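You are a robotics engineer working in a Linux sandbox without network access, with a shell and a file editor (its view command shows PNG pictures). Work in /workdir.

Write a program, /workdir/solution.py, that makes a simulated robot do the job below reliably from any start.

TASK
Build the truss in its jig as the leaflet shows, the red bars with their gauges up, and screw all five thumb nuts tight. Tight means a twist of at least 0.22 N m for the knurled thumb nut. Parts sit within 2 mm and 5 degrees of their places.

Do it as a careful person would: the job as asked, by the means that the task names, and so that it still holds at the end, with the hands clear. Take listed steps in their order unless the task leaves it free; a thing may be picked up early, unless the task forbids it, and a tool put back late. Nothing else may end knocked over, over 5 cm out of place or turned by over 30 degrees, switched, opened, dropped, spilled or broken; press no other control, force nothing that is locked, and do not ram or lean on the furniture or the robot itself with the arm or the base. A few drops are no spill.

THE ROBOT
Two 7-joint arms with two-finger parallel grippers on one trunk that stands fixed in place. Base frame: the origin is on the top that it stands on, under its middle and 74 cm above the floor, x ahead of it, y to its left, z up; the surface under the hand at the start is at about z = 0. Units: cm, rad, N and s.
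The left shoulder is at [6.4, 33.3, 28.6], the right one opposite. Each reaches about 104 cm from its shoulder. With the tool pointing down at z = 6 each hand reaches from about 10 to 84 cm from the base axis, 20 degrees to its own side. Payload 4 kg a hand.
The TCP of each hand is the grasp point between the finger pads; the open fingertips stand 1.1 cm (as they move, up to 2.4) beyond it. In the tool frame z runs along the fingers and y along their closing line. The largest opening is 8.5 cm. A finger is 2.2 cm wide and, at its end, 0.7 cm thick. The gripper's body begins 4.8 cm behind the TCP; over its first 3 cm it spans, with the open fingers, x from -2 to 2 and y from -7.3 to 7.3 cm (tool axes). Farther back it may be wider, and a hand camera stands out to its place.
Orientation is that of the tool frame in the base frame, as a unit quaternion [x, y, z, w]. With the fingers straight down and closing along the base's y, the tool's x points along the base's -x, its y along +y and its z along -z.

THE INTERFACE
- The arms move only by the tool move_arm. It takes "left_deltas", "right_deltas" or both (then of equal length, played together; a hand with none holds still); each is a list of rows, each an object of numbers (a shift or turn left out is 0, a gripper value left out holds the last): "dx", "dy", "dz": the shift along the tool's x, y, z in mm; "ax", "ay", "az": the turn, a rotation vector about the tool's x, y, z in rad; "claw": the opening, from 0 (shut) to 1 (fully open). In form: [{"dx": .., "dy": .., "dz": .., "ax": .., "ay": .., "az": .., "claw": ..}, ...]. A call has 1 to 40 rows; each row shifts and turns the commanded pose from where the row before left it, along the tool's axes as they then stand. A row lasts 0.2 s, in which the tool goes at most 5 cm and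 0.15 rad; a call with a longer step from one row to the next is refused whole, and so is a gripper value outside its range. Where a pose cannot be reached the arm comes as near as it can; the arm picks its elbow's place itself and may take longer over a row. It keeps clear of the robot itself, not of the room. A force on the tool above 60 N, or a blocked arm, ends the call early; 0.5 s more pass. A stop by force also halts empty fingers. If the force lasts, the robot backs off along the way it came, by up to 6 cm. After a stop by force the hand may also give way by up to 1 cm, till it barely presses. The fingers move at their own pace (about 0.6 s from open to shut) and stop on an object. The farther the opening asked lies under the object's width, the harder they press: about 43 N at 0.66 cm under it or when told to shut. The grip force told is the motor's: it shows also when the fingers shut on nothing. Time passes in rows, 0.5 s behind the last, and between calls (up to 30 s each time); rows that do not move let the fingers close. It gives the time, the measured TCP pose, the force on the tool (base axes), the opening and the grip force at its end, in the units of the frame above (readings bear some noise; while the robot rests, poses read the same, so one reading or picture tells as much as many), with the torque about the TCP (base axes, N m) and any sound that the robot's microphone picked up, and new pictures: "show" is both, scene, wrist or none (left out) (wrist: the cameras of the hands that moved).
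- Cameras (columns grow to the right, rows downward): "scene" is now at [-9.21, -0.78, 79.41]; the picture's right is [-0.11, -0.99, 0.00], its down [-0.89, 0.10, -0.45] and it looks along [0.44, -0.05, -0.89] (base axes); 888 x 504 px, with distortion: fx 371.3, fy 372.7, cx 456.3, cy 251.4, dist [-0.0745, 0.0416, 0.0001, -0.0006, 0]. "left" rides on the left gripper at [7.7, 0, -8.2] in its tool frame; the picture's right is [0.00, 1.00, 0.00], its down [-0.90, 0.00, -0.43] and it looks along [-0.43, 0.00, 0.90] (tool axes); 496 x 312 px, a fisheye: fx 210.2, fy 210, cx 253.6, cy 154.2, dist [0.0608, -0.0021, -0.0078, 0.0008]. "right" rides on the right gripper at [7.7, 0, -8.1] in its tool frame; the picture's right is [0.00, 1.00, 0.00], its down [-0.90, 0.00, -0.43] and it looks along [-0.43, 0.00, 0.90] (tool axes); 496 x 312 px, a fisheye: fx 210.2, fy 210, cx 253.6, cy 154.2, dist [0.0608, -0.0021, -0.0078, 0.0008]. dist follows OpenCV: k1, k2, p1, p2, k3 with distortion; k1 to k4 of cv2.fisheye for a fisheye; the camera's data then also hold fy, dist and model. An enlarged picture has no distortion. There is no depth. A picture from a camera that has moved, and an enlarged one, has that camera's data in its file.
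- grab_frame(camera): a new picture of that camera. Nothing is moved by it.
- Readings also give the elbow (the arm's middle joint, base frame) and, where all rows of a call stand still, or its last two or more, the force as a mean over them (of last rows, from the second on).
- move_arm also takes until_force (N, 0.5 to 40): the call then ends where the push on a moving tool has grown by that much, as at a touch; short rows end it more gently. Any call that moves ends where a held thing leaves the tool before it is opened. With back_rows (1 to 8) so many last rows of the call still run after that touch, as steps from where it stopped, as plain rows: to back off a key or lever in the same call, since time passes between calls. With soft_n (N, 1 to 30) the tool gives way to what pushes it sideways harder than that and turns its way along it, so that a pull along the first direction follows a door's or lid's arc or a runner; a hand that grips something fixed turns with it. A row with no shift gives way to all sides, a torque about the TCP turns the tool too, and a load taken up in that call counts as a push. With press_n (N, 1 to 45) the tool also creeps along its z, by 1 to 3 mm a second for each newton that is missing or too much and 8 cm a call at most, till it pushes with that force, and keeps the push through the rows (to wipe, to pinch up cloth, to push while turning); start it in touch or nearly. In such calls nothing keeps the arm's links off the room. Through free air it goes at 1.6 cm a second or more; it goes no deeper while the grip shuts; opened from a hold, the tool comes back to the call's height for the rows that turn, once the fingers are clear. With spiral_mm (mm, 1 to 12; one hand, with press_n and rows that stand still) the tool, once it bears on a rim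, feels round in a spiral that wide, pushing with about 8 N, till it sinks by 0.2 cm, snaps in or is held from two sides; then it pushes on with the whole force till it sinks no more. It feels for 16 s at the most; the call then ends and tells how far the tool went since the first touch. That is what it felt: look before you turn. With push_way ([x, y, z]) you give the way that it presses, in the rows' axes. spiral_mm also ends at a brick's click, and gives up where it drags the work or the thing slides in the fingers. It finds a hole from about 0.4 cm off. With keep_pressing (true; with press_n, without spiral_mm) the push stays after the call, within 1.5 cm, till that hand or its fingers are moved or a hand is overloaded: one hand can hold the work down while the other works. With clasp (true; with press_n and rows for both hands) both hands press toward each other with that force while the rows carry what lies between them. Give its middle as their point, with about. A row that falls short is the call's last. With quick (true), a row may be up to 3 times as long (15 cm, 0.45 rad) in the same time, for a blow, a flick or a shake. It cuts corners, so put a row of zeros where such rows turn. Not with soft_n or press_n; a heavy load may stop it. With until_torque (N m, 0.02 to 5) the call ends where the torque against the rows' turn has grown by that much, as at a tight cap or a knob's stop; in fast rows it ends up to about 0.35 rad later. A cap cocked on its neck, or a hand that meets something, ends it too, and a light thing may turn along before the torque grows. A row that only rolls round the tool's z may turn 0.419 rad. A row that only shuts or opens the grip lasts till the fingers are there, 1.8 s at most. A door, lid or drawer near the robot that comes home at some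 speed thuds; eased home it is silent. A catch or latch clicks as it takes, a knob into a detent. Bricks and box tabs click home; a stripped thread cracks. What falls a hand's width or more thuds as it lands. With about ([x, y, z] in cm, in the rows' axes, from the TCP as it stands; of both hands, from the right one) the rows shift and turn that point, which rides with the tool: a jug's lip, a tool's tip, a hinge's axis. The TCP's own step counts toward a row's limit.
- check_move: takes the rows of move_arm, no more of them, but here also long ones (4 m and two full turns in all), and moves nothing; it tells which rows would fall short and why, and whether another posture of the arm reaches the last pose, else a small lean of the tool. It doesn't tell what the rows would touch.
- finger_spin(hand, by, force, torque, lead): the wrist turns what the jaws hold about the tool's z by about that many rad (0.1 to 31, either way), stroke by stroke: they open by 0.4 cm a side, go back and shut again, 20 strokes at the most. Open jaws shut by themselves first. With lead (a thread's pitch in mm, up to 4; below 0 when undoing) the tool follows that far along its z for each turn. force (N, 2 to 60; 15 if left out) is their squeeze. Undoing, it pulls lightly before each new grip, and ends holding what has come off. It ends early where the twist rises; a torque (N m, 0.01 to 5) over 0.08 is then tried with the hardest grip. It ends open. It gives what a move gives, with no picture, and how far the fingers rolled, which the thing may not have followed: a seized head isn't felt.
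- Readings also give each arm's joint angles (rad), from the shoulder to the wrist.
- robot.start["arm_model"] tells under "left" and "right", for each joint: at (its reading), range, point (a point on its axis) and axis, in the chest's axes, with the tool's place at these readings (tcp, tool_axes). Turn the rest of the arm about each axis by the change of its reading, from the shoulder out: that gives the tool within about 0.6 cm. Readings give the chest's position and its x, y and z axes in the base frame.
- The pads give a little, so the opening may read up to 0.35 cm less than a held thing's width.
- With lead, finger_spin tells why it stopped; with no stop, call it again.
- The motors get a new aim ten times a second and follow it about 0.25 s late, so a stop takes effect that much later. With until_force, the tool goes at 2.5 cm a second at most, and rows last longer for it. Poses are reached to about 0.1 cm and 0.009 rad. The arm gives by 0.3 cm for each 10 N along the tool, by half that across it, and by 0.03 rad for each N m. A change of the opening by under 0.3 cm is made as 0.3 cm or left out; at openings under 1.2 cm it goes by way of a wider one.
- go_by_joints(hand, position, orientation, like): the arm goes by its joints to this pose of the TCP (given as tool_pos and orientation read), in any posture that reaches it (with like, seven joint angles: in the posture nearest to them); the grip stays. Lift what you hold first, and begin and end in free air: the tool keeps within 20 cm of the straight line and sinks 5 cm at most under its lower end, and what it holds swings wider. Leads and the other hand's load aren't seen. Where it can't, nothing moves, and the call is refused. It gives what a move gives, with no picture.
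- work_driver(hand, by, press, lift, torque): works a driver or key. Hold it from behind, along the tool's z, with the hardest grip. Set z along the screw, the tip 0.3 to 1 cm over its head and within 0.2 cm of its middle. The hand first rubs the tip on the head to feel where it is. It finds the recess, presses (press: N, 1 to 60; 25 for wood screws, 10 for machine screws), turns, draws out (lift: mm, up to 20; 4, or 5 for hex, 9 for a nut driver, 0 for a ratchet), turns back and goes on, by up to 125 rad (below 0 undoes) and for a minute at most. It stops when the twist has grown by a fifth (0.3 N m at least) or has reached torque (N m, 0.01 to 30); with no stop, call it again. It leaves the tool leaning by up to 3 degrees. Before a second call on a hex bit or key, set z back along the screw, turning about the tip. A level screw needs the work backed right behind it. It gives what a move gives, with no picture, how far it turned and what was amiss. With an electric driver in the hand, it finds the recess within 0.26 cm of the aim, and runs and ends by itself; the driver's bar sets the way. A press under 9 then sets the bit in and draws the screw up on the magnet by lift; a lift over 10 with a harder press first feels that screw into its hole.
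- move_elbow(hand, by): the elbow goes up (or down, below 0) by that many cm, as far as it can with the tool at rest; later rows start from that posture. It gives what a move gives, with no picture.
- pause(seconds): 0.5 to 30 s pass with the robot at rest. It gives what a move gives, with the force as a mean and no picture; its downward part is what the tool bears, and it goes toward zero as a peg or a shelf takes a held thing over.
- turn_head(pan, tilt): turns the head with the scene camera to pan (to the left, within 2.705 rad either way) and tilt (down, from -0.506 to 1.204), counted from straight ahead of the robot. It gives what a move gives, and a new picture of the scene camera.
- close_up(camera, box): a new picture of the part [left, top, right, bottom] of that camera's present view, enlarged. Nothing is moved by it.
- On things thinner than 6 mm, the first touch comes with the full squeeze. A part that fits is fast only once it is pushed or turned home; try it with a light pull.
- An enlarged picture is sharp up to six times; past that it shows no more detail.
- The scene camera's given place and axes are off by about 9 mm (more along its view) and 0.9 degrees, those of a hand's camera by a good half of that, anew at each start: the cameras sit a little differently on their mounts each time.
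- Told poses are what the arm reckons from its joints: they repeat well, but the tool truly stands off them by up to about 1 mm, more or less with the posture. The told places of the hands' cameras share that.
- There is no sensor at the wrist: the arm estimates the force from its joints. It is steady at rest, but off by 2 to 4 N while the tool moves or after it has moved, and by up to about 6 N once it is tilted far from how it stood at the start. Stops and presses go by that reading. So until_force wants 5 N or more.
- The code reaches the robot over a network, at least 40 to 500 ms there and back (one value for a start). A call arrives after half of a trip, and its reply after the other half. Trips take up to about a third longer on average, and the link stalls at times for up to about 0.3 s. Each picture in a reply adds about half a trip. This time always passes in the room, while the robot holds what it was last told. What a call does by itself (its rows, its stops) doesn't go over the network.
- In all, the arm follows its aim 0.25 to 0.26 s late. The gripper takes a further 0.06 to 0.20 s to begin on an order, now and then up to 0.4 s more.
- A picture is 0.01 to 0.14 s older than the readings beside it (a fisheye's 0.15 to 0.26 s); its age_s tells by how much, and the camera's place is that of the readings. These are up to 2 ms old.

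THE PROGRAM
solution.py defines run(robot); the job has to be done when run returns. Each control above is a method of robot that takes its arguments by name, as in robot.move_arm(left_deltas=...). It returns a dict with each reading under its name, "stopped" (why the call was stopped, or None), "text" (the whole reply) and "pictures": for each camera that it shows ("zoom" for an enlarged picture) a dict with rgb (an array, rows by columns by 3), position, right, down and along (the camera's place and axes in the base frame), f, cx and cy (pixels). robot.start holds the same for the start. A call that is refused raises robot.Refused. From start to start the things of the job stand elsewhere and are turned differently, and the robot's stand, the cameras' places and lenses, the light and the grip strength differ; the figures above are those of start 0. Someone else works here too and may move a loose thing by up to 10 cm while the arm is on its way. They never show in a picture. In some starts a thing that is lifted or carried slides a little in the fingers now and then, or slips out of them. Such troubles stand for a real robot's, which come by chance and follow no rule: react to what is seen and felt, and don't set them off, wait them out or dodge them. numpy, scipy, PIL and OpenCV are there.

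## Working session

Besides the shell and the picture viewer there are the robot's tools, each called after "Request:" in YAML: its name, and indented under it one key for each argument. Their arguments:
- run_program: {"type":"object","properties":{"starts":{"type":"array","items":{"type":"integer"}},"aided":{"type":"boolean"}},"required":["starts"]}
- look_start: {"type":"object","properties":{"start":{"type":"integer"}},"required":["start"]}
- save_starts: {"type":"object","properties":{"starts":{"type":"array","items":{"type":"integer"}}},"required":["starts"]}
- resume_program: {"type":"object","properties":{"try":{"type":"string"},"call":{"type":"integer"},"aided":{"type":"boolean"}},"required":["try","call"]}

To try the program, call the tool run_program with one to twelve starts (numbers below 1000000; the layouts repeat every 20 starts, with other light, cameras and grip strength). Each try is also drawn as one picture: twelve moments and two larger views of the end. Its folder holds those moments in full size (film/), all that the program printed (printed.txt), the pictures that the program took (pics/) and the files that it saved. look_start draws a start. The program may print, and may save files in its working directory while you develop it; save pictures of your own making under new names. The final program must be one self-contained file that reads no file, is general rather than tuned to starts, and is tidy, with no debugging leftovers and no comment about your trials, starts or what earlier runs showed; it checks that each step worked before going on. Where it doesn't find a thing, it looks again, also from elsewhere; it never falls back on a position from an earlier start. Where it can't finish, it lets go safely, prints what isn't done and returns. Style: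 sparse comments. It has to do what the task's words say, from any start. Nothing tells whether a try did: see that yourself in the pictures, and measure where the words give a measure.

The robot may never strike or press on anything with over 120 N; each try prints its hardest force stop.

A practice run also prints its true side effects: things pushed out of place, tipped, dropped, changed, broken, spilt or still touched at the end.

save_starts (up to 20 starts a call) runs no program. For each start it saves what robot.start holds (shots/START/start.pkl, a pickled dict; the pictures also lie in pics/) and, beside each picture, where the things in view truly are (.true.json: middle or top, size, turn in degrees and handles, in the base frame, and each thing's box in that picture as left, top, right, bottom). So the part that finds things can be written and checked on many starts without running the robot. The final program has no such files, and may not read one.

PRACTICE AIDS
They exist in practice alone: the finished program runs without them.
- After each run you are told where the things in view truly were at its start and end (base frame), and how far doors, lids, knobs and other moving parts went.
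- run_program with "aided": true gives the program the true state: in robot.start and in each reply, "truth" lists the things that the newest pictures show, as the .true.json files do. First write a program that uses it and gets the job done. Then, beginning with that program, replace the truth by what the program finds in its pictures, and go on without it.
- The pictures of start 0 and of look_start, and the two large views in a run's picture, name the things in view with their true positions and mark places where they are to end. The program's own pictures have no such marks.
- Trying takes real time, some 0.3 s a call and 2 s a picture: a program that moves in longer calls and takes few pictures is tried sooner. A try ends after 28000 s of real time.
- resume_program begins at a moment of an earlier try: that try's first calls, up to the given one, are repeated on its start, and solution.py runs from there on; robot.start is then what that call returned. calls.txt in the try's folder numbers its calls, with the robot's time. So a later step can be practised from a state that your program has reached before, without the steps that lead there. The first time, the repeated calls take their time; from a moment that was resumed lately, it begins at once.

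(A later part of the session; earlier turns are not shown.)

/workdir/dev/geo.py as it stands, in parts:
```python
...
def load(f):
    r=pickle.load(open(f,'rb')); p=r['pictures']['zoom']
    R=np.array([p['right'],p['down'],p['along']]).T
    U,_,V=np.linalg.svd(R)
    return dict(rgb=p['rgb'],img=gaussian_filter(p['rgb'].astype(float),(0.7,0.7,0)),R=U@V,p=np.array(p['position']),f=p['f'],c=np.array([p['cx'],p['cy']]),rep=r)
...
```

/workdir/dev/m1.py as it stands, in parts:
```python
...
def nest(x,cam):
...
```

View /workdir/v/a.png

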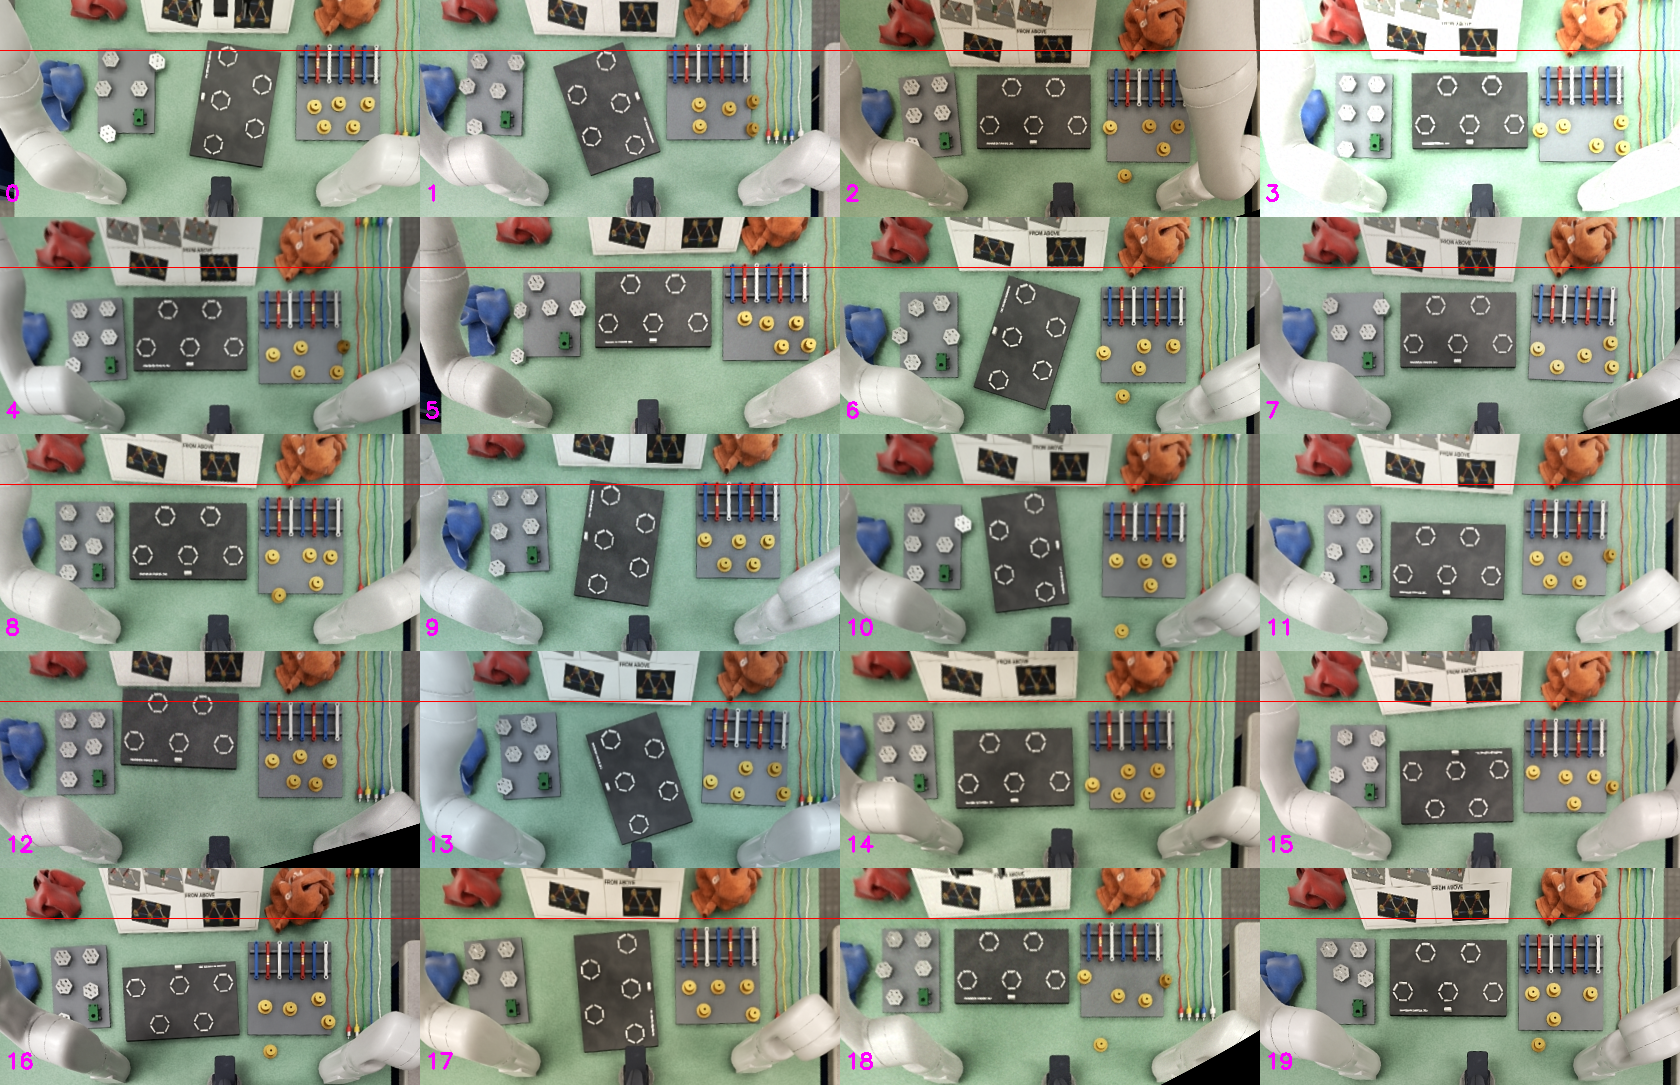

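Request:
resume_program:
  try: "004_start19"
  call: 70
  aided: true

```text
start 19: the program ran to its end; ended at 182 s after 45 calls; force stops 0; side effects: none; picture: runs/005_start19/film.png
truly, at the start (base frame, cm): truss jig middle [31.0, 8.5, 1.3], turned -90.0 degrees; gusset plate middle [38.5, 42.7, 2.2], turned -90.0 degrees; gusset plate middle [38.5, 34.3, 2.2], turned -90.0 degrees; gusset plate middle [31.8, 39.2, 2.2], turned -175.0 degrees; gusset plate middle [30.2, 32.2, 2.2], turned -117.0 degrees; gusset plate middle [18.6, 48.0, 1.9], turned 177.0 degrees; chord bar middle [37.5, -14.3, 2.1], turned 0.0 degrees; chord bar middle [37.5, -24.5, 2.1], turned 0.0 degrees; chord bar middle [37.5, -31.3, 2.1], turned 0.0 degrees; plain bar middle [37.5, -21.1, 2.1], turned 0.0 degrees; plain bar middle [37.5, -34.7, 2.1], turned 0.0 degrees; gauged bar middle [37.5, -17.7, 2.1], turned 0.0 degrees; gauged bar middle [37.5, -27.9, 2.1], turned 0.0 degrees; load hanger middle [21.7, 34.3, 1.9], turned -90.0 degrees; knurled thumb nut middle [26.5, -16.0, 1.6], turned -90.0 degrees; knurled thumb nut middle [27.6, -22.2, 1.6], turned 95.0 degrees
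truly, at the end (base frame, cm): truss jig middle [31.0, 8.5, 1.3], turned -90.0 degrees; gusset plate middle [26.6, -4.5, 2.8], turned -93.0 degrees; gusset plate middle [26.6, 8.5, 2.8], turned -89.0 degrees; gusset plate middle [31.8, 39.2, 2.2], turned -175.0 degrees; gusset plate middle [30.2, 32.2, 2.2], turned -117.0 degrees; gusset plate middle [18.6, 48.0, 1.9], turned 177.0 degrees; chord bar middle [26.6, 2.0, 2.9], turned 90.0 degrees; chord bar middle [37.5, -24.5, 2.1], turned 0.0 degrees; chord bar middle [37.5, -31.3, 2.1], turned 0.0 degrees; plain bar middle [37.5, -21.1, 2.1], turned 0.0 degrees; plain bar middle [37.5, -34.7, 2.1], turned 0.0 degrees; gauged bar middle [37.5, -17.7, 2.1], turned 0.0 degrees; gauged bar middle [37.5, -27.9, 2.1], turned 0.0 degrees; load hanger middle [21.7, 34.3, 1.9], turned -90.0 degrees; knurled thumb nut middle [26.6, -4.5, 4.0], turned -93.0 degrees; knurled thumb nut middle [27.6, -22.2, 1.6], turned 95.0 degrees
.64 14.6 j3,7 1.03 -0.845  []
back dt 5.7 real 4.9 [26.54 -4.44  6.16] yaw -1.909 [0.3, 0.4, -1.0] tz 0.02 2.85 24.3 j3,7 -1.134 2.375  []
fwd dt 5.8 real 12.6 [26.56 -4.43  6.23] yaw -0.775 [-0.1, -0.1, -1.2] tz 0.03 2.69 15.9 j3,7 0.908 -0.857 stopped in row 13 (right hand): the torque grew by the amoun []
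rest dt 1.0 real 2.0 [26.56 -4.44  6.23] yaw -0.771 [0.1, 0.3, -1.8] tz 0.06 2.69 16.0 j3,7 0.904 -0.852  []
open dt 1.4 real 1.8 [26.57 -4.43  6.23] yaw -0.777 [0.1, 0.5, -1.7] tz 0.02 3.47 0.1 j3,7 0.906 -0.855  []
back dt 1.2 real 2.2 [26.52 -4.46  6.31] yaw 0.130 [0.1, 0.6, -1.2] tz 0.12 3.47 0.1 j3,7 0.311 -0.466  []
free dt 1.2 real 1.1 [26.52 -4.39  6.25] yaw -0.026 [0.4, -0.3, -1.0] tz 0.11 3.47 0.1 j3,7 0.356 -0.585  []
shut dt 1.0 real 1.6 [26.49 -4.49  6.26] yaw -0.020 [0.1, -2.4, -0.5] tz 0.29 2.69 42.5 j3,7 0.356 -0.583  []
step dt 0.9 real 2.4 [26.5  -4.48  6.26] yaw -0.094 [-1.0, -0.9, -0.2] tz 0.37 2.69 42.8 j3,7 0.375 -0.635  []
step dt 1.0 real 2.1 [26.5  -4.48  6.26] yaw -0.164 [-1.7, -0.8, -0.3] tz 0.6 2.72 42.4 j3,7 0.393 -0.682  []
step dt 1.0 real 1.9 [26.56 -4.48  6.26] yaw -0.251 [-0.7, -0.2, -1.5] tz 0.65 2.75 43.3 j3,7 0.419 -0.752  []
step dt 0.9 real 2.0 [26.55 -4.48  6.26] yaw -0.327 [-1.6, -0.2, -1.1] tz 0.43 2.8 42.6 j3,7 0.44 -0.81  []
step dt 1.0 real 1.9 [26.52 -4.46  6.26] yaw -0.413 [-0.1, 1.2, -2.2] tz 0.36 2.85 42.8 j3,7 0.457 -0.866  []
step dt 1.0 real 2.0 [26.51 -4.46  6.26] yaw -0.501 [0.2, 0.5, -0.6] tz 0.33 2.85 42.6 j3,7 0.478 -0.929  []
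step dt 1.0 real 2.7 [26.55 -4.47  6.26] yaw -0.580 [-0.8, 0.1, -1.4] tz 0.12 2.8 42.9 j3,7 0.504 -0.993  []
step dt 0.9 real 1.7 [26.55 -4.47  6.26] yaw -0.664 [0.5, 0.7, -0.9] tz -0.01 2.75 42.8 j3,7 0.527 -1.054  []
step dt 1.0 real 1.9 [26.54 -4.47  6.26] yaw -0.749 [-1.0, -0.2, -1.4] tz -0.01 2.64 42.7 j3,7 0.548 -1.119  []
step dt 1.0 real 2.0 [26.54 -4.47  6.26] yaw -0.819 [1.0, 1.2, -2.1] tz 0.24 2.64 42.7 j3,7 0.567 -1.171  []
step dt 0.9 real 2.1 [26.51 -4.43  6.26] yaw -0.883 [-0.5, 0.9, -1.7] tz 0.45 2.64 42.4 j3,7 0.585 -1.222  []
step dt 1.0 real 2.1 [26.5  -4.4   6.22] yaw -0.963 [-0.1, -0.2, -1.1] tz 0.61 2.72 43.4 j3,7 0.611 -1.293  []
step dt 1.0 real 1.8 [26.55 -4.45  6.22] yaw -1.050 [-0.3, 0.9, -1.8] tz 0.59 2.8 42.5 j3,7 0.635 -1.361  []
step dt 1.0 real 1.7 [26.55 -4.44  6.22] yaw -1.133 [-0.3, 0.7, -1.9] tz 0.47 2.8 42.3 j3,7 0.656 -1.421  []
open dt 1.3 real 1.6 [26.55 -4.45  6.21] yaw -1.141 [-0.6, 1.0, -2.4] tz 0.02 3.52 0.1 j3,7 0.658 -1.428  []
```

```bash
cd /workdir; cat runs/005*/printed.txt | cut -c1-210
```

```text
roll+dz dt 0.9 real 1.6 [26.53 -4.54  6.77] yaw 1.169 [-1.6, -2.4, -0.6] tz 0.07 2.59 41.3 j3,7 -0.133 0.086  []
roll+dx dt 0.9 real 1.6 [26.52 -4.5   6.78] yaw 0.771 [2.0, -2.6, 0.0] tz 0.07 2.59 41.8 j3,7 -0.026 -0.197  []
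fwd dt 1.7 real 3.2 [26.54 -4.39  6.81] yaw -0.832 [-0.4, 1.0, -2.2] tz 0.01 2.59 41.9 j3,7 0.782 -1.044  []
back dt 6.1 real 5.9 [26.61 -4.45  6.65] yaw -1.915 [-0.6, -0.1, -1.2] tz -0.03 2.85 23.9 j3,7 -1.208 2.342  []
fwd dt 4.5 real 8.3 [26.57 -4.44  6.62] yaw -0.834 [0.3, -1.2, -1.0] tz -0.07 2.85 22.8 j3,7 0.925 -0.929  []
back dt 5.9 real 5.5 [26.6  -4.41  6.62] yaw -1.909 [-0.6, 0.1, -2.1] tz 0.09 2.75 20.1 j3,7 -1.18 2.365  []
fwd dt 4.3 real 9.1 [26.58 -4.41  6.66] yaw -0.830 [0.9, -0.3, -2.4] tz 0.0 2.64 15.0 j3,7 1.096 -0.805  []
back dt 5.9 real 5.7 [26.61 -4.42  6.53] yaw -1.916 [-1.4, 0.2, -2.2] tz 0.05 2.85 24.7 j3,7 -1.218 2.334  []
fwd dt 4.3 real 7.9 [26.53 -4.4   6.6 ] yaw -0.832 [-0.8, -0.7, -1.4] tz -0.05 2.85 24.4 j3,7 1.1 -0.803  []
back dt 5.6 real 5.3 [26.59 -4.36  6.49] yaw -1.912 [0.0, -0.3, -1.3] tz 0.04 2.75 19.8 j3,7 -1.213 2.335  []
fwd dt 4.5 real 8.8 [26.57 -4.43  6.39] yaw -0.832 [1.0, -0.2, -0.5] tz 0.1 2.64 15.2 j3,7 0.89 -0.944  []
back dt 6.1 real 5.7 [26.6  -4.41  6.37] yaw -1.912 [1.2, 0.1, -1.3] tz 0.09 2.85 24.8 j3,7 -1.114 2.396  []
fwd dt 4.3 real 8.1 [26.54 -4.36  6.43] yaw -0.834 [0.5, -1.2, -0.7] tz -0.17 2.85 24.8 j3,7 1.079 -0.81  []
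back dt 5.8 real 5.4 [26.6  -4.45  6.29] yaw -1.912 [-0.9, -1.3, -0.7] tz -0.02 2.75 19.8 j3,7 -1.183 2.349  []
fwd dt 5.5 real 11.1 [26.57 -4.43  6.32] yaw -0.834 [0.0, -1.0, -2.0] tz -0.14 2.64 14.6 j3,7 1.03 -0.845  []
back dt 5.7 real 4.9 [26.54 -4.44  6.16] yaw -1.909 [0.3, 0.4, -1.0] tz 0.02 2.85 24.3 j3,7 -1.134 2.375  []
fwd dt 5.8 real 12.6 [26.56 -4.43  6.23] yaw -0.775 [-0.1, -0.1, -1.2] tz 0.03 2.69 15.9 j3,7 0.908 -0.857 stopped in row 13 (right hand): the torque grew by the amoun []
rest dt 1.0 real 2.0 [26.56 -4.44  6.23] yaw -0.771 [0.1, 0.3, -1.8] tz 0.06 2.69 16.0 j3,7 0.904 -0.852  []
open dt 1.4 real 1.8 [26.57 -4.43  6.23] yaw -0.777 [0.1, 0.5, -1.7] tz 0.02 3.47 0.1 j3,7 0.906 -0.855  []
back dt 1.2 real 2.2 [26.52 -4.46  6.31] yaw 0.130 [0.1, 0.6, -1.2] tz 0.12 3.47 0.1 j3,7 0.311 -0.466  []
free dt 1.2 real 1.1 [26.52 -4.39  6.25] yaw -0.026 [0.4, -0.3, -1.0] tz 0.11 3.47 0.1 j3,7 0.356 -0.585  []
shut dt 1.0 real 1.6 [26.49 -4.49  6.26] yaw -0.020 [0.1, -2.4, -0.5] tz 0.29 2.69 42.5 j3,7 0.356 -0.583  []
step dt 0.9 real 2.4 [26.5  -4.48  6.26] yaw -0.094 [-1.0, -0.9, -0.2] tz 0.37 2.69 42.8 j3,7 0.375 -0.635  []
step dt 1.0 real 2.1 [26.5  -4.48  6.26] yaw -0.164 [-1.7, -0.8, -0.3] tz 0.6 2.72 42.4 j3,7 0.393 -0.682  []
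step dt 1.0 real 1.9 [26.56 -4.48  6.26] yaw -0.251 [-0.7, -0.2, -1.5] tz 0.65 2.75 43.3 j3,7 0.419 -0.752  []
step dt 0.9 real 2.0 [26.55 -4.48  6.26] yaw -0.327 [-1.6, -0.2, -1.1] tz 0.43 2.8 42.6 j3,7 0.44 -0.81  []
step dt 1.0 real 1.9 [26.52 -4.46  6.26] yaw -0.413 [-0.1, 1.2, -2.2] tz 0.36 2.85 42.8 j3,7 0.457 -0.866  []
step dt 1.0 real 2.0 [26.51 -4.46  6.26] yaw -0.501 [0.2, 0.5, -0.6] tz 0.33 2.85 42.6 j3,7 0.478 -0.929  []
step dt 1.0 real 2.7 [26.55 -4.47  6.26] yaw -0.580 [-0.8, 0.1, -1.4] tz 0.12 2.8 42.9 j3,7 0.504 -0.993  []
step dt 0.9 real 1.7 [26.55 -4.47  6.26] yaw -0.664 [0.5, 0.7, -0.9] tz -0.01 2.75 42.8 j3,7 0.527 -1.054  []
step dt 1.0 real 1.9 [26.54 -4.47  6.26] yaw -0.749 [-1.0, -0.2, -1.4] tz -0.01 2.64 42.7 j3,7 0.548 -1.119  []
step dt 1.0 real 2.0 [26.54 -4.47  6.26] yaw -0.819 [1.0, 1.2, -2.1] tz 0.24 2.64 42.7 j3,7 0.567 -1.171  []
step dt 0.9 real 2.1 [26.51 -4.43  6.26] yaw -0.883 [-0.5, 0.9, -1.7] tz 0.45 2.64 42.4 j3,7 0.585 -1.222  []
step dt 1.0 real 2.1 [26.5  -4.4   6.22] yaw -0.963 [-0.1, -0.2, -1.1] tz 0.61 2.72 43.4 j3,7 0.611 -1.293  []
step dt 1.0 real 1.8 [26.55 -4.45  6.22] yaw -1.050 [-0.3, 0.9, -1.8] tz 0.59 2.8 42.5 j3,7 0.635 -1.361  []
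step dt 1.0 real 1.7 [26.55 -4.44  6.22] yaw -1.133 [-0.3, 0.7, -1.9] tz 0.47 2.8 42.3 j3,7 0.656 -1.421  []
open dt 1.3 real 1.6 [26.55 -4.45  6.21] yaw -1.141 [-0.6, 1.0, -2.4] tz 0.02 3.52 0.1 j3,7 0.658 -1.428  []
```

```bash
cd /workdir && mkdir -p src && cat > src/a_geom.py <<'E'
"""Builds the truss in its jig: plates, blue, white and red bars, hanger, thumb nuts.

Lengths are in cm. Poses are 4x4 matrices. A part's frame has its origin in the
middle of its underside; the jig's lies on the table under the hanger's nest.
"""
from dataclasses import dataclass

import cv2
import numpy as np
from scipy.optimize import least_squares
from scipy.spatial.transform import Rotation

PI = np.pi


# ---------------------------------------------------------------- poses

def shift(x=0.0, y=0.0, z=0.0):
    pose = np.eye(4)
    pose[:3, 3] = x, y, z
    return pose


def turn(x=0.0, y=0.0, z=0.0):
    pose = np.eye(4)
    pose[:3, :3] = cv2.Rodrigues(np.array([x, y, z], float))[0]
    return pose


def inv(pose):
    return np.linalg.inv(pose)


def apply(pose, points):
    return np.asarray(points, float) @ pose[:3, :3].T + pose[:3, 3]


def rotvec(pose):
    return Rotation.from_matrix(pose[:3, :3]).as_rotvec()


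def norm(vectors):
    return np.linalg.norm(vectors, axis=-1)


def wrap(angle):
    return (angle + PI) % (2 * PI) - PI


def tilt(pose):
    return np.arccos(np.clip(pose[2, 2], -1, 1))


def heading(pose):
    return np.arctan2(pose[1, 0] - pose[0, 1], pose[0, 0] + pose[1, 1])


def levelled(pose):
    return shift(*pose[:3, 3]) @ turn(z=heading(pose))


def apart(a, b):
    return norm(a[:2, 3] - b[:2, 3])


DOWN = turn(x=PI)


# ---------------------------------------------------------------- shapes

def ring(radius, count, x=0.0, y=0.0):
    angles = np.arange(count) * 2 * PI / count
    return np.c_[x + radius * np.cos(angles), y + radius * np.sin(angles)]


def rectangle(x0, x1, y0, y1):
    return np.array([[x0, y0], [x1, y0], [x1, y1], [x0, y1]], float)


def prism(outline, z0, z1):
    return np.array([[x, y, z] for z in (z0, z1) for x, y in outline])


def line_edge(a, b, z, count, room):
    """Edge samples: point, direction (the face lies to its left), room to the next edge."""
    a, b = np.array(a, float), np.array(b, float)
    along = (b - a) / norm(b - a)
    return np.array([[*(a + (b - a) * (i + 1) / (count + 1)), z, *along, 0, room] for i in range(count)])


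def polygon_edge(outline, z, count, room):
    return np.vstack([line_edge(a, b, z, count, room) for a, b in zip(outline, np.roll(outline, -1, 0))])


def arc_edge(x, y, z, radius, count, room, start=0.0, sweep=2 * PI):
    angles = start + (np.arange(count) + 0.5) * sweep / count
    way = np.sign(sweep)
    return np.array([[x + radius * c, y + radius * s, z, -way * s, way * c, 0, room]
                     for c, s in zip(np.cos(angles), np.sin(angles))])


def hole_edge(x, y, z, radius, count, room):
    return arc_edge(x, y, z, radius, count, room, sweep=-2 * PI)


def moved_edges(pose, edges):
    return np.c_[apply(pose, edges[:, :3]), edges[:, 3:6] @ pose[:3, :3].T, edges[:, 6]]


@dataclass(eq=False)
class Kind:
    name: str
    colour: str
    count: int
    outline: np.ndarray
    face: float             # height of the face that the outline bounds
    height: float
    edges: np.ndarray
    solids: list            # convex pieces
    symmetry: int
    width: float = 0.0      # between the fingers
    floor: float = 0.0      # how low the fingertips go on it


NODE_PITCH, PIN_CIRCLE, BOARD_TOP, PLATE_TOP, BAR_TOP, STUD_TOP = 13.0, 1.5, 1.4, 2.6, 3.2, 4.1
NODES = NODE_PITCH * np.array([[-1, 0], [0, 0], [1, 0], [-0.5, 0.75 ** 0.5], [0.5, 0.75 ** 0.5]])
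KNOB = 1.32


def make_jig():
    board = rectangle(-17, 17, -6.6, 15.4)
    rail = np.vstack([line_edge((1.11, 2.675), (-1.11, 2.675), 1.9, 4, 0.45),
                      line_edge((-1.11, 2.255), (1.11, 2.255), 1.75, 2, 0.16),
                      line_edge((1.11, 2.41), (1.11, 2.675), 1.9, 1, 0.3),
                      line_edge((-1.11, 2.675), (-1.11, 2.41), 1.9, 1, 0.3)])
    edges = [moved_edges(shift(*node) @ turn(z=k * PI / 3), rail) for node in NODES for k in range(6)]
    edges += [polygon_edge(rectangle(-1, 1, -5.64, -4.84), PLATE_TOP, 3, 0.6),
              polygon_edge(board, BOARD_TOP, 16, 4.0)]
    return Kind("jig", "black", 1, board, BOARD_TOP, PLATE_TOP, np.vstack(edges), [prism(board, 0, BOARD_TOP)], 2)


def make_plate():
    outline = ring(2.525, 6)
    edges = [polygon_edge(outline, 1.2, 10, 2.0), arc_edge(0, 0, 2.7, 0.2, 10, 0.15)]
    edges += [arc_edge(x, y, 1.76, 0.13, 4, 0.12) for x, y in ring(PIN_CIRCLE, 6)]
    solids = [prism(outline, 0, 1.2), prism(ring(0.3, 6), 1.2, 2.7)]
    return Kind("gusset plate", "white", 5, outline, 1.2, 2.7, np.vstack(edges), solids, 6, 4.4, 0.45)


def make_bar(name, colour, count):
    outline = rectangle(-5.55, 5.55, -0.44, 0.44)
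    edges = [line_edge((-4.7, -0.44), (4.7, -0.44), 0.6, 14, 1.5),
             arc_edge(5, 0, 0.6, 0.57, 12, 1.5, -2.0, 4.0), hole_edge(5, 0, 0.6, 0.31, 12, 0.26)]
    edges = np.vstack(edges + [moved_edges(turn(z=PI), e) for e in edges])
    solids = [prism(rectangle(-5.57, 5.57, -0.55, 0.55), 0, 0.6)]
    return Kind(name, colour, count, outline, 0.6, 0.6, edges, solids, 2, 0.9, -0.25)


def make_hanger():
    outline = rectangle(-2.44, 2.44, -1.32, 1.32)
    edges = [polygon_edge(outline, 0.6, 10, 2.0), hole_edge(-1.05, 0, 0.6, 0.63, 16, 0.7)]
    edges += [hole_edge(1.97, y, 0.6, 0.31, 10, 0.3) for y in (-0.75, 0.75)]
    return Kind("load hanger", "green", 1, outline, 0.6, 0.6, np.vstack(edges), [prism(outline, 0, 0.6)], 1, 2.66, 0.08)


def make_nut():
    outline = ring(2.0, 24)
    edges = [arc_edge(0, 0, 0.33, 2.0, 40, 2.0), arc_edge(0, 0, 1.6, 1.3, 24, 0.2), hole_edge(0, 0, 1.6, 0.31, 16, 0.8)]
    solids = [prism(outline, 0, 0.33), prism(ring(KNOB, 16), 0.33, 1.6)]
    return Kind("thumb nut", "yellow", 5, outline, 0.33, 1.6, np.vstack(edges), solids, 16, 2.7, 0.55)


JIG, PLATE, HANGER, NUT = make_jig(), make_plate(), make_hanger(), make_nut()
CHORD, PLAIN, GAUGED = make_bar("blue bar", "blue", 3), make_bar("white bar", "white", 2), make_bar("red bar", "red", 2)
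BARS = (CHORD, PLAIN, GAUGED)
KINDS = (PLATE, *BARS, HANGER, NUT)


# ---------------------------------------------------------------- the hand

OPENING = 8.5


def fingertip(gap):
    """How far the fingertips stand beyond the TCP."""
    return np.sqrt(5.7 ** 2 - (gap / 2 - 0.55) ** 2) - 3.3


def hand_solids(gap):
    y, tip = gap / 2, fingertip(gap)
    finger = [prism(rectangle(-1.15, 1.15, y, y + 0.8), tip - 3.9, tip),
              np.vstack([prism(rectangle(-0.8, 0.8, y + 0.5, y + 1.4), tip - 3, tip - 1.6),
                         prism(rectangle(-1.5, 1.5, y + 0.2, y + 3.2), tip - 5.5, tip - 3.9)]),
              np.vstack([prism(rectangle(-2, 2, y + 0.2, y + 3.2), tip - 5.5, tip - 3.9),
                         prism(rectangle(-2, 2, 0.7, 7.3), -10, -9)])]
    return finger + [solid * [1, -1, 1] for solid in finger] + [prism(rectangle(-3, 3, -4, 4), -8, -6)]
E
cat > src/b_vision.py <<'E'


# ---------------------------------------------------------------- seeing

def camera_pose(picture):
    pose = shift(*picture["position"])
    axes = np.array([picture["right"], picture["down"], picture["along"]]).T
    pose[:3, :3] = Rotation.from_matrix(axes).as_matrix()
    return pose


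def sample(image, pixels):
    pixels = np.asarray(pixels, np.float32)
    grid = pixels.reshape(len(pixels), -1, 2)
    values = cv2.remap(image, grid, None, cv2.INTER_LINEAR, borderMode=cv2.BORDER_REPLICATE)
    return values.reshape(pixels.shape[:-1] + image.shape[2:])


def likeness(rgb, colour):
    r, g, b = np.moveaxis(np.log(rgb + 20.0), -1, 0)
    if colour == "white":
        return np.minimum(np.minimum(r, g), b)
    if colour == "black":
        return -g
    if colour == "blue":
        return np.minimum(b - r, 2 * (b - g))
    if colour == "red":
        return r - g - np.maximum(g - b, 0)
    if colour == "green":
        return g - np.maximum(r, b)
    return np.minimum(r, g) - b - np.maximum(r - g - 0.35, 0)


class View:
    """An undistorted picture with the pose of its camera."""

    def __init__(self, picture, correction):
        self.rgb = cv2.GaussianBlur(picture["rgb"].astype(np.float32), (0, 0), 0.7)
        self.f = picture["f"]
        self.centre = np.array([picture["cx"], picture["cy"]]) - 0.5
        self.told = camera_pose(picture)
        self.pose = self.told @ correction
        self.tool = None
        self.clear = np.zeros(self.rgb.shape[:2], np.uint8)
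        self.clear[3:-3, 3:-3] = 1
        self.tints = {}

    def tint(self, colour):
        if colour not in self.tints:
            self.tints[colour] = likeness(self.rgb, colour)
        return self.tints[colour]

    def local(self, points):
        return (points - self.pose[:3, 3]) @ self.pose[:3, :3]

    def project(self, points):
        local = self.local(points)
        return local[..., :2] / np.maximum(local[..., 2:], 0.3) * self.f + self.centre

    def on_plane(self, pixels, z):
        rays = np.c_[(np.atleast_2d(pixels) - self.centre) / self.f, np.ones(len(np.atleast_2d(pixels)))]
        rays = rays @ self.pose[:3, :3].T
        return self.pose[:3, 3] + rays * (z - self.pose[2, 3]) / np.minimum(rays[:, 2:], -0.3)

    def without(self, solids):
        """The mask of what is seen past these convex solids."""
        clear = self.clear.copy()
        for solid in solids:
            hull = cv2.convexHull(np.clip(self.project(solid), -9999, 9999).round().astype(np.int32))
            cv2.fillConvexPoly(clear, hull, 0)
            cv2.polylines(clear, [hull], True, 0, 3)
        return clear


def solids_at(kind, pose):
    return [apply(pose, solid) for solid in kind.solids]


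def facing_edges(view, kind, pose):
    edges = kind.edges
    if kind is NUT:
        eye = apply(inv(pose), view.pose[:3, 3])
        ray = eye - edges[:, :3]
        at_top = edges[:, :2] + ray[:, :2] * (kind.height - edges[:, 2:3]) / ray[:, 2:]
        behind_knob = (edges[:, 2] < 1) & (norm(at_top) < KNOB + 0.08)
        far_rim = (edges[:, 6] < 0.3) & (edges[:, :2] @ eye[:2] < KNOB ** 2 + 0.1 * eye[2])
        edges = edges[~behind_knob & ~far_rim]
    return moved_edges(pose, edges)


def trace_edges(view, edges, colour, reach):
    """Looks across each model edge for the nearest strong step: of the part's colour, or with none of any."""
    pixels = view.project(edges[:, :3])
    along = view.project(edges[:, :3] + 0.01 * edges[:, 3:6]) - pixels
    along /= norm(along)[:, None] + 1e-12
    inward = along[:, ::-1] * [1, -1]
    steps = np.arange(-np.ceil(reach) - 1.5, np.ceil(reach) + 2, 0.5)
    grid = (pixels[:, None, None] + steps[:, None, None] * inward[:, None, None]
            + np.array([-1.2, 0, 1.2])[:, None] * along[:, None, None])
    if colour:
        profile = sample(view.tint(colour), grid).mean(2)
        slope = (profile[:, 2:] - profile[:, :-2]) / 0.025
    else:
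        profile = sample(view.rgb, grid).mean(2)
        slope = norm(profile[:, 2:] - profile[:, :-2]) / 5
    before, here, after, steps = slope[:, :-2], slope[:, 1:-1], slope[:, 2:], steps[2:-2]
    peak = (here >= before) & (here > after) & (here > 1) & (here > 0.25 * here.max(1, keepdims=True))
    merit = peak * np.sqrt(np.abs(here)) * np.exp(-(steps / reach) ** 2)
    best = np.arange(len(edges)), merit.argmax(1)
    bend = np.minimum(before[best] - 2 * here[best] + after[best], -1e-6)
    found = merit[best] > 0
    offset = np.where(found, steps[best[1]] + 0.25 * (before[best] - after[best]) / bend, 0)
    return pixels + inward * offset[:, None], inward, found


@dataclass
class Fit:
    pose: np.ndarray
    support: float = 0.0    # share of the visible model edges that the picture bears out
    seen: float = 0.0       # share of the model edges that are visible
    matches: tuple = None   # model points, their pixels, edge normals


FREE = (1.5, 1.5, 1.5, 0.3, 0.3, 0.3)
LEVEL = (1.5, 1.5, 1.0, 0.003, 0.003, 0.3)


def fit_pose(view, kind, guess, slack=FREE, search=0.5, clear=None, frame=None, start=None):
    """Fits a model's edges to the picture. slack is the doubt about the guess, in the axes of frame."""
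    clear = view.clear if clear is None else clear
    frame = guess @ shift(z=kind.face) if frame is None else frame
    stiffness = np.diag(1 / np.square(slack))
    pose = guess if start is None else start
    scale = view.f / max(view.local(frame[:3, 3])[2], 5.0)
    reach = max(search * scale, 3.0)
    stages = []
    while reach > 2.9:
        stages.append((kind.colour, reach))
        reach *= 0.65
    for colour, reach in stages + [(None, 2.5), (None, 2.0)]:
        edges = facing_edges(view, kind, pose)
        size = edges[:, 6] * view.f / np.maximum(view.local(edges[:, :3])[:, 2], 1.0)
        edges = edges[(size > max(1.5 * reach, 3.5)) | (edges[:, 6] > 1)]
        visible = sample(clear, view.project(edges[:, :3])) > 0
        if visible.sum() < 10:
            if colour:
                continue
            return Fit(pose)
        targets, normals, found = trace_edges(view, edges[visible], colour, reach)
        model = apply(inv(pose), edges[visible, :3])
        for spread in (reach / 2, reach / 3, reach / 4):
            points = apply(pose, model)
            local = view.local(points)
            error = ((view.project(points) - targets) * normals).sum(1)
            slope = np.c_[normals, -(normals * local[:, :2]).sum(1) / local[:, 2]] * view.f / local[:, 2:]
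            slope = slope @ view.pose[:3, :3].T @ frame[:3, :3]
            moved = inv(frame) @ pose @ inv(guess) @ frame
            jacobian = np.c_[slope, np.cross(apply(inv(frame), points) - moved[:3, 3], slope)]
            weight = found / (1 + (error / spread) ** 2) ** 2 / (reach / 2.5) ** 2
            step = -np.linalg.solve(jacobian.T * weight @ jacobian + stiffness,
                                    jacobian.T @ (weight * error) + stiffness @ np.r_[moved[:3, 3], rotvec(moved)])
            moved[:3, :3] = turn(*step[3:])[:3, :3] @ moved[:3, :3]
            moved[:3, 3] += step[:3]
            pose = frame @ moved @ inv(frame) @ guess
    good = found & (np.abs(error) < max(0.9, 0.03 * scale))
    return Fit(pose, good.mean(), visible.mean(), (model[good], targets[good], normals[good]))


def likely_places(view, kind, base, most):
    """Level poses on the plane z = base at which a patch of the kind's colour and outline shows."""
    cell, rim = (0.5, 2.0) if kind is JIG else (0.2, 0.6)
    z = base + kind.face
    rows, columns = view.clear.shape
    corners = view.on_plane([[0, 0], [columns, 0], [0, rows], [columns, rows]], z)[:, :2]
    low, high = np.maximum(corners.min(0), (-10, -80)), np.minimum(corners.max(0), (70, 80))
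    xs, ys = np.meshgrid(np.arange(low[0], high[0], cell), np.arange(low[1], high[1], cell))
    pixels = view.project(np.dstack([xs, ys, np.full(xs.shape, z)]))
    valid = sample(view.clear, pixels).astype(np.float32)
    tint = sample(view.tint(kind.colour), pixels)
    tint = (tint - np.median(tint)) * valid
    half = int((norm(kind.outline).max() + rim) / cell) + 1
    disc = cv2.getStructuringElement(cv2.MORPH_ELLIPSE, (2 * round(rim / cell) + 1,) * 2)

    def mean(mask):
        mask = mask.astype(np.float32) / mask.sum()
        share = cv2.filter2D(valid, -1, mask, borderType=cv2.BORDER_CONSTANT)
        total = cv2.filter2D(tint, -1, mask, borderType=cv2.BORDER_CONSTANT)
        return np.where(share > 0.55, total / np.maximum(share, 0.55), np.nan)

    best, best_angle = np.zeros(xs.shape, np.float32), np.zeros(xs.shape)
    spacing = {PLATE: 0.175, HANGER: 0.2, NUT: 1.0}.get(kind, 0.0873)
    for angle in np.arange(0, 2 * PI / max(kind.symmetry, 2), spacing):
        inside = np.zeros((2 * half + 1,) * 2, np.uint8)
        outline = kind.outline @ turn(z=angle)[:2, :2].T / cell + half
        cv2.fillConvexPoly(inside, (outline * 16).round().astype(np.int32), 1, shift=4)
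        contrast = mean(inside) - mean(cv2.dilate(inside, disc) - inside)
        better = contrast > best
        best[better], best_angle[better] = contrast[better], angle
    places = []
    while len(places) < most and best.max() > 0.12:
        at = np.unravel_index(best.argmax(), best.shape)
        places.append(shift(xs[at], ys[at], base) @ turn(z=best_angle[at]))
        outline = kind.outline @ places[-1][:2, :2].T / cell + at[::-1]
        cv2.fillConvexPoly(best, outline.round().astype(np.int32), 0)
        cv2.polylines(best, [outline.round().astype(np.int32)], True, 0, 7)
    return places


def find_jig(view):
    middle = shift(*JIG.outline.mean(0))
    fits = []
    for place in likely_places(view, JIG, 0.0, 3):
        for half_turn in (0, PI):
            guess = place @ middle @ turn(z=half_turn) @ inv(middle)
            fits.append(fit_pose(view, JIG, guess, (2, 2, 2, 0.03, 0.03, 0.1), 2.0, frame=guess @ middle))
    best = max(fits, key=lambda fit: fit.support, default=None)
    return best if best and best.support > 0.5 and best.seen > 0.4 else None
E
cat > src/c_arm.py <<'E'


# ---------------------------------------------------------------- moving

class Trouble(Exception):
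    """A step did not go as meant."""


WRIST = 30.95               # from the wrist's centre to the TCP
NEAR_BOX = (138, 40, 370, 272)
WIDE_BOX = (74, 4, 434, 244)


class Arm:
    def __init__(self, robot, name):
        self.robot, self.name = robot, name
        self.side = 1 if name == "left" else -1
        joints = np.array(robot.start["arm_model"][name]["point"]) + robot.start["chest position"]
        self.shoulder = np.r_[joints[0, :2], joints[1, 2]]
        self.correction = np.eye(4)
        self.calibrated = False
        self.note(robot.start)
        self.aim = self.tool
        self.mount = None

    def note(self, reply):
        self.reply = reply
        self.tool = shift(*self.reading("tool_pos"))
        self.tool[:3, :3] = Rotation.from_quat(self.reading("orientation")).as_matrix()
        self.gap = self.reading("finger_gap")

    def reading(self, what):
        return self.reply[f"{self.name}_{what}"]

    def look(self, box=NEAR_BOX):
        picture = self.robot.close_up(camera=self.name, box=list(box))["pictures"]["zoom"]
        view = View(picture, self.correction)
        if self.mount is None:
            self.note(self.robot.pause(seconds=0.5))
            self.mount = inv(self.tool) @ view.told
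        view.tool = view.told @ inv(self.mount)
        view.clear = view.without(apply(view.tool, solid) for solid in hand_solids(self.gap))
        return view

    def polar(self, pose):
        """Wrist radius and bearing round the shoulder, TCP height, roll from the bearing, and lean."""
        wrist = pose[:3, 3] - WRIST * pose[:3, 2] - self.shoulder
        bearing = np.arctan2(wrist[1], wrist[0])
        upright = turn(z=-bearing) @ pose @ DOWN
        roll = heading(upright)
        return np.r_[norm(wrist[:2]), bearing, pose[2, 3], roll, rotvec(upright @ turn(z=-roll))[:2]]

    def from_polar(self, radius, bearing, z, roll, lean_x=0.0, lean_y=0.0):
        pose = turn(z=bearing) @ turn(lean_x, lean_y) @ turn(z=roll) @ DOWN
        pose[:2, 3] = self.shoulder[:2] + radius * np.array([np.cos(bearing), np.sin(bearing)]) + WRIST * pose[:2, 2]
        pose[2, 3] = z
        return pose

    def stretch(self, pose):
        return norm(pose[:3, 3] - WRIST * pose[:3, 2] - self.shoulder)

    def reaches(self, pose):
        return 25.0 < self.stretch(pose) < 71.0

    def route(self, start, goal, height):
        """Up to the height, round the shoulder and down to the goal."""
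        a, b = self.polar(start), self.polar(goal)
        a[2], b[2] = max(a[2], height), max(b[2], height)
        if start is self.aim and abs(a[3]) > 2.3 and a[3] * self.side * self.reading("joint angles")[6] > 0:
            a[3] -= 2 * PI * np.sign(a[3])
        legs = int(max(abs(b[1] - a[1]) / 0.2, abs(b[3] - a[3]) / 0.8, norm(b[4:] - a[4:]) / 0.2)) + 1
        return [self.from_polar(*(a + (b - a) * i / legs)) for i in range(legs + 1)] + [goal]

    def rows(self, path, step, swing):
        rows, here = [], self.aim
        for goal in path:
            travel, spin = goal[:3, 3] - here[:3, 3], rotvec(inv(here) @ goal)
            count = int(np.ceil(max(norm(travel) / step, norm(spin) / swing) - 1e-4))
            for i in range(count):
                axes = (here @ turn(*spin * i / count))[:3, :3]
                values = np.r_[10 * travel @ axes, spin] / count
                rows.append(dict(zip(("dx", "dy", "dz", "ax", "ay", "az"), values.tolist())))
            here = goal
        return rows

    def can_follow(self, path):
        rows = self.rows(path, 100.0, 1.5)
        try:
            return not rows or "short" not in self.robot.check_move(**{f"{self.name}_deltas": rows})["text"]
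        except self.robot.Refused:
            return False

    def send(self, rows, **options):
        for first in range(0, len(rows), 40):
            self.note(self.robot.move_arm(**{f"{self.name}_deltas": rows[first:first + 40]}, **options))
            if self.reply["stopped"]:
                break
        return self.reply["stopped"]

    def follow(self, path, step=4.0, swing=0.145, gap=None, rest=0, **options):
        """Moves through the poses; returns why it stopped early, or None."""
        rows = self.rows(path, step, swing) + [{} for _ in range(rest)] or [{}]
        if gap is not None:
            rows[0]["claw"] = gap / OPENING
        stopped = self.send(rows, **options)
        self.aim = path[-1].copy()
        if apart(self.aim, self.tool) > 0.6 or norm(rotvec(inv(self.aim) @ self.tool)) > 0.04:
            self.aim = self.tool
            return stopped or "out of reach"
        if stopped or abs(self.aim[2, 3] - self.tool[2, 3]) > 0.6:
            self.aim[2, 3] = self.tool[2, 3]
            return stopped or "out of reach"
        if rest and not options:
            drift = inv(self.aim) @ self.tool
            self.aim = self.aim @ shift(*0.4 * drift[:3, 3]) @ turn(*0.3 * rotvec(drift))
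        return None

    def go(self, path, **options):
        stopped = self.follow(path, **options)
        if stopped:
            raise Trouble(f"the {self.name} arm stopped: {stopped}")

    def travel(self, goal, height=11.0, gap=None):
        self.go(self.route(self.aim, goal, height), gap=gap, rest=2)

    def grip(self, gap):
        self.send([{"claw": float(np.clip(gap / OPENING, 0, 1))}])

    def home(self):
        return self.from_polar(33.0, 0.8 * self.side, 30.0, 0.0)

    def unwind(self):
        """Takes the plain elbow-up posture, high above the table."""
        radius, bearing, _, roll = self.polar(self.aim)[:4]
        self.follow([shift(z=max(0.0, 14 - self.aim[2, 3])) @ self.aim,
                     self.from_polar(min(radius, 36.0), bearing, 36.0, roll)])
        for outward in (0.4, 0.0, 0.8, -0.4):
            goal = self.from_polar(36.0, outward * self.side, 36.0, 0.0)
            try:
                self.note(self.robot.go_by_joints(
                    hand=self.name, position=goal[:3, 3].tolist(),
                    orientation=Rotation.from_matrix(goal[:3, :3]).as_quat().tolist(),
                    like=[-outward, 0.12, 0.0, 1.56, 0.0, 1.46, 0.0]))
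            except self.robot.Refused:
                continue
            self.aim = self.tool if self.reply["stopped"] else goal
            return
E
cat > dev/collect.py <<'E'


def overlook(arm, x, y, height, rolls=(0, 0.8, -0.8, 1.6, -1.6, 2.4, -2.4)):
    bearing = np.arctan2(y - arm.shoulder[1], x - arm.shoulder[0])
    for roll in rolls:
        goal = shift(x, y, height) @ turn(z=bearing + roll) @ shift(x=0.15 * (height + 8) - 7.7) @ DOWN
        if arm.reaches(goal) and arm.polar(goal)[0] > 20 and arm.can_follow(arm.route(arm.aim, goal, 11)):
            arm.travel(goal, gap=OPENING)
            print('at', arm.name, x, y, roll, (inv(goal) @ arm.tool)[:3, 3].round(2), arm.reading('joint angles'), arm.reply['clock'])
            return arm.look(WIDE_BOX)
    print('no view', arm.name, x, y, rolls)

def run(robot):
    import pickle, time
    V = []
    arms = [Arm(robot, 'left'), Arm(robot, 'right')]
    for a in arms:
        j = a.reading('joint angles'); a.unwind(); print(j, a.reading('joint angles'), a.reply['clock'])
    robot.turn_head(pan=0.0, tilt=1.1)
    sv = View(robot.close_up(camera='scene', box=[244, 130, 644, 370])['pictures']['zoom'], np.eye(4))
    t = time.time(); f = find_jig(sv); print('scene jig', f and (f.pose[:3, 3], heading(f.pose), f.support, f.seen), time.time() - t)
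    V.append(('scene', 'jig', sv))
    c = apply(f.pose, [0, 4.4, 0]) if f else [30, 8, 0]
    for a in arms:
        for roll in (-1.6, 0, 1.6):
            v = overlook(a, c[0], c[1], 20, [roll * a.side])
            if v:
                f = find_jig(v); print(' jig', f and (f.pose[:3, 3].round(2), round(heading(f.pose), 3), f.support.round(2), f.seen.round(2)))
                V.append((a.name, 'jig', v))
        for x, y in ([(38, 40), (22, 44)] if a.side > 0 else [(38, -26), (20, -16), (22, -38)]):
            v = overlook(a, x, y, 18)
            if v: V.append((a.name, 'parts', v))
        a.travel(a.home())
    for _, _, v in V:
        v.tints = {}; v.rgb = v.rgb.astype(np.float16)
    pickle.dump([(a, b, v.__dict__) for a, b, v in V], open('views.pkl', 'wb'))
E
cat src/a_geom.py src/b_vision.py src/c_arm.py > dev/lib.py; cat dev/lib.py dev/collect.py > solution.py
cat > dev/t1.py <<'E'
from lib import *
import pickle,time
cal=shift(0.4057, -0.1716, 1.4516)@turn(-0.0042, -0.0051, 0.0013)
v=View(pickle.load(open('../runs/003_start19/nest3.pkl','rb'))['pictures']['zoom'],np.eye(4))
t=time.time(); f=find_jig(v); print(f.pose.round(3),f.support,f.seen,time.time()-t)
ims=[]
for n,h,c in [('003_start19/nest3','left',cal),('004_start19/p_over','left',cal),('004_start19/b_over','right',shift(.07,.15,.55)@turn(0,.017,.001)),('004_start19/n_over','right',shift(.07,.15,.55)@turn(0,.017,.001))]:
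    r=pickle.load(open(f'../runs/{n}.pkl','rb')); v=View(r['pictures']['zoom'],c); s=r['state']
    T=shift(*s[h+'_tool_pos']); T[:3,:3]=Rotation.from_quat(s[h+'_orientation']).as_matrix()
    m=v.without(apply(T,x) for x in hand_solids(s[h+'_finger_gap']))
    im=v.rgb.copy(); im[m==0,0]+=90; ims.append(im)
cv2.imwrite('../v/a.png',cv2.resize(np.hstack(ims)[...,::-1].clip(0,255).astype(np.uint8),None,fx=.7,fy=.7))
E
cd dev; python3 t1.py
```

```text
[[ 7.0000e-03  1.0000e+00 -0.0000e+00  2.7307e+01]
 [-1.0000e+00  7.0000e-03  3.0000e-03  8.5880e+00]
 [ 3.0000e-03  0.0000e+00  1.0000e+00  1.4200e+00]
 [ 0.0000e+00  0.0000e+00  0.0000e+00  1.0000e+00]] 0.9516129032258065 1.0 0.8435215950012207
```

View /workdir/v/a.png

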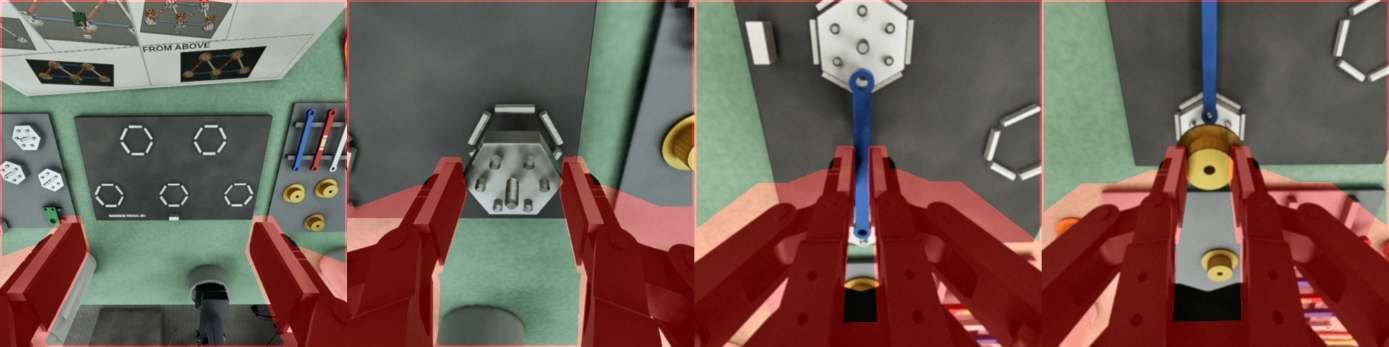

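```bash
cd /workdir && sed -i 's/y + 0.2, y + 3.2/y + 0.45, y + 2.5/g; s/prism(rectangle(-3, 3, -4, 4), -8, -6)/prism(rectangle(-3, 3, -4, 4), -7, -4.8)/' src/a_geom.py && cat src/a_geom.py src/b_vision.py src/c_arm.py > dev/lib.py; cat dev/lib.py dev/collect.py > solution.py
```

```text
(no output)
```

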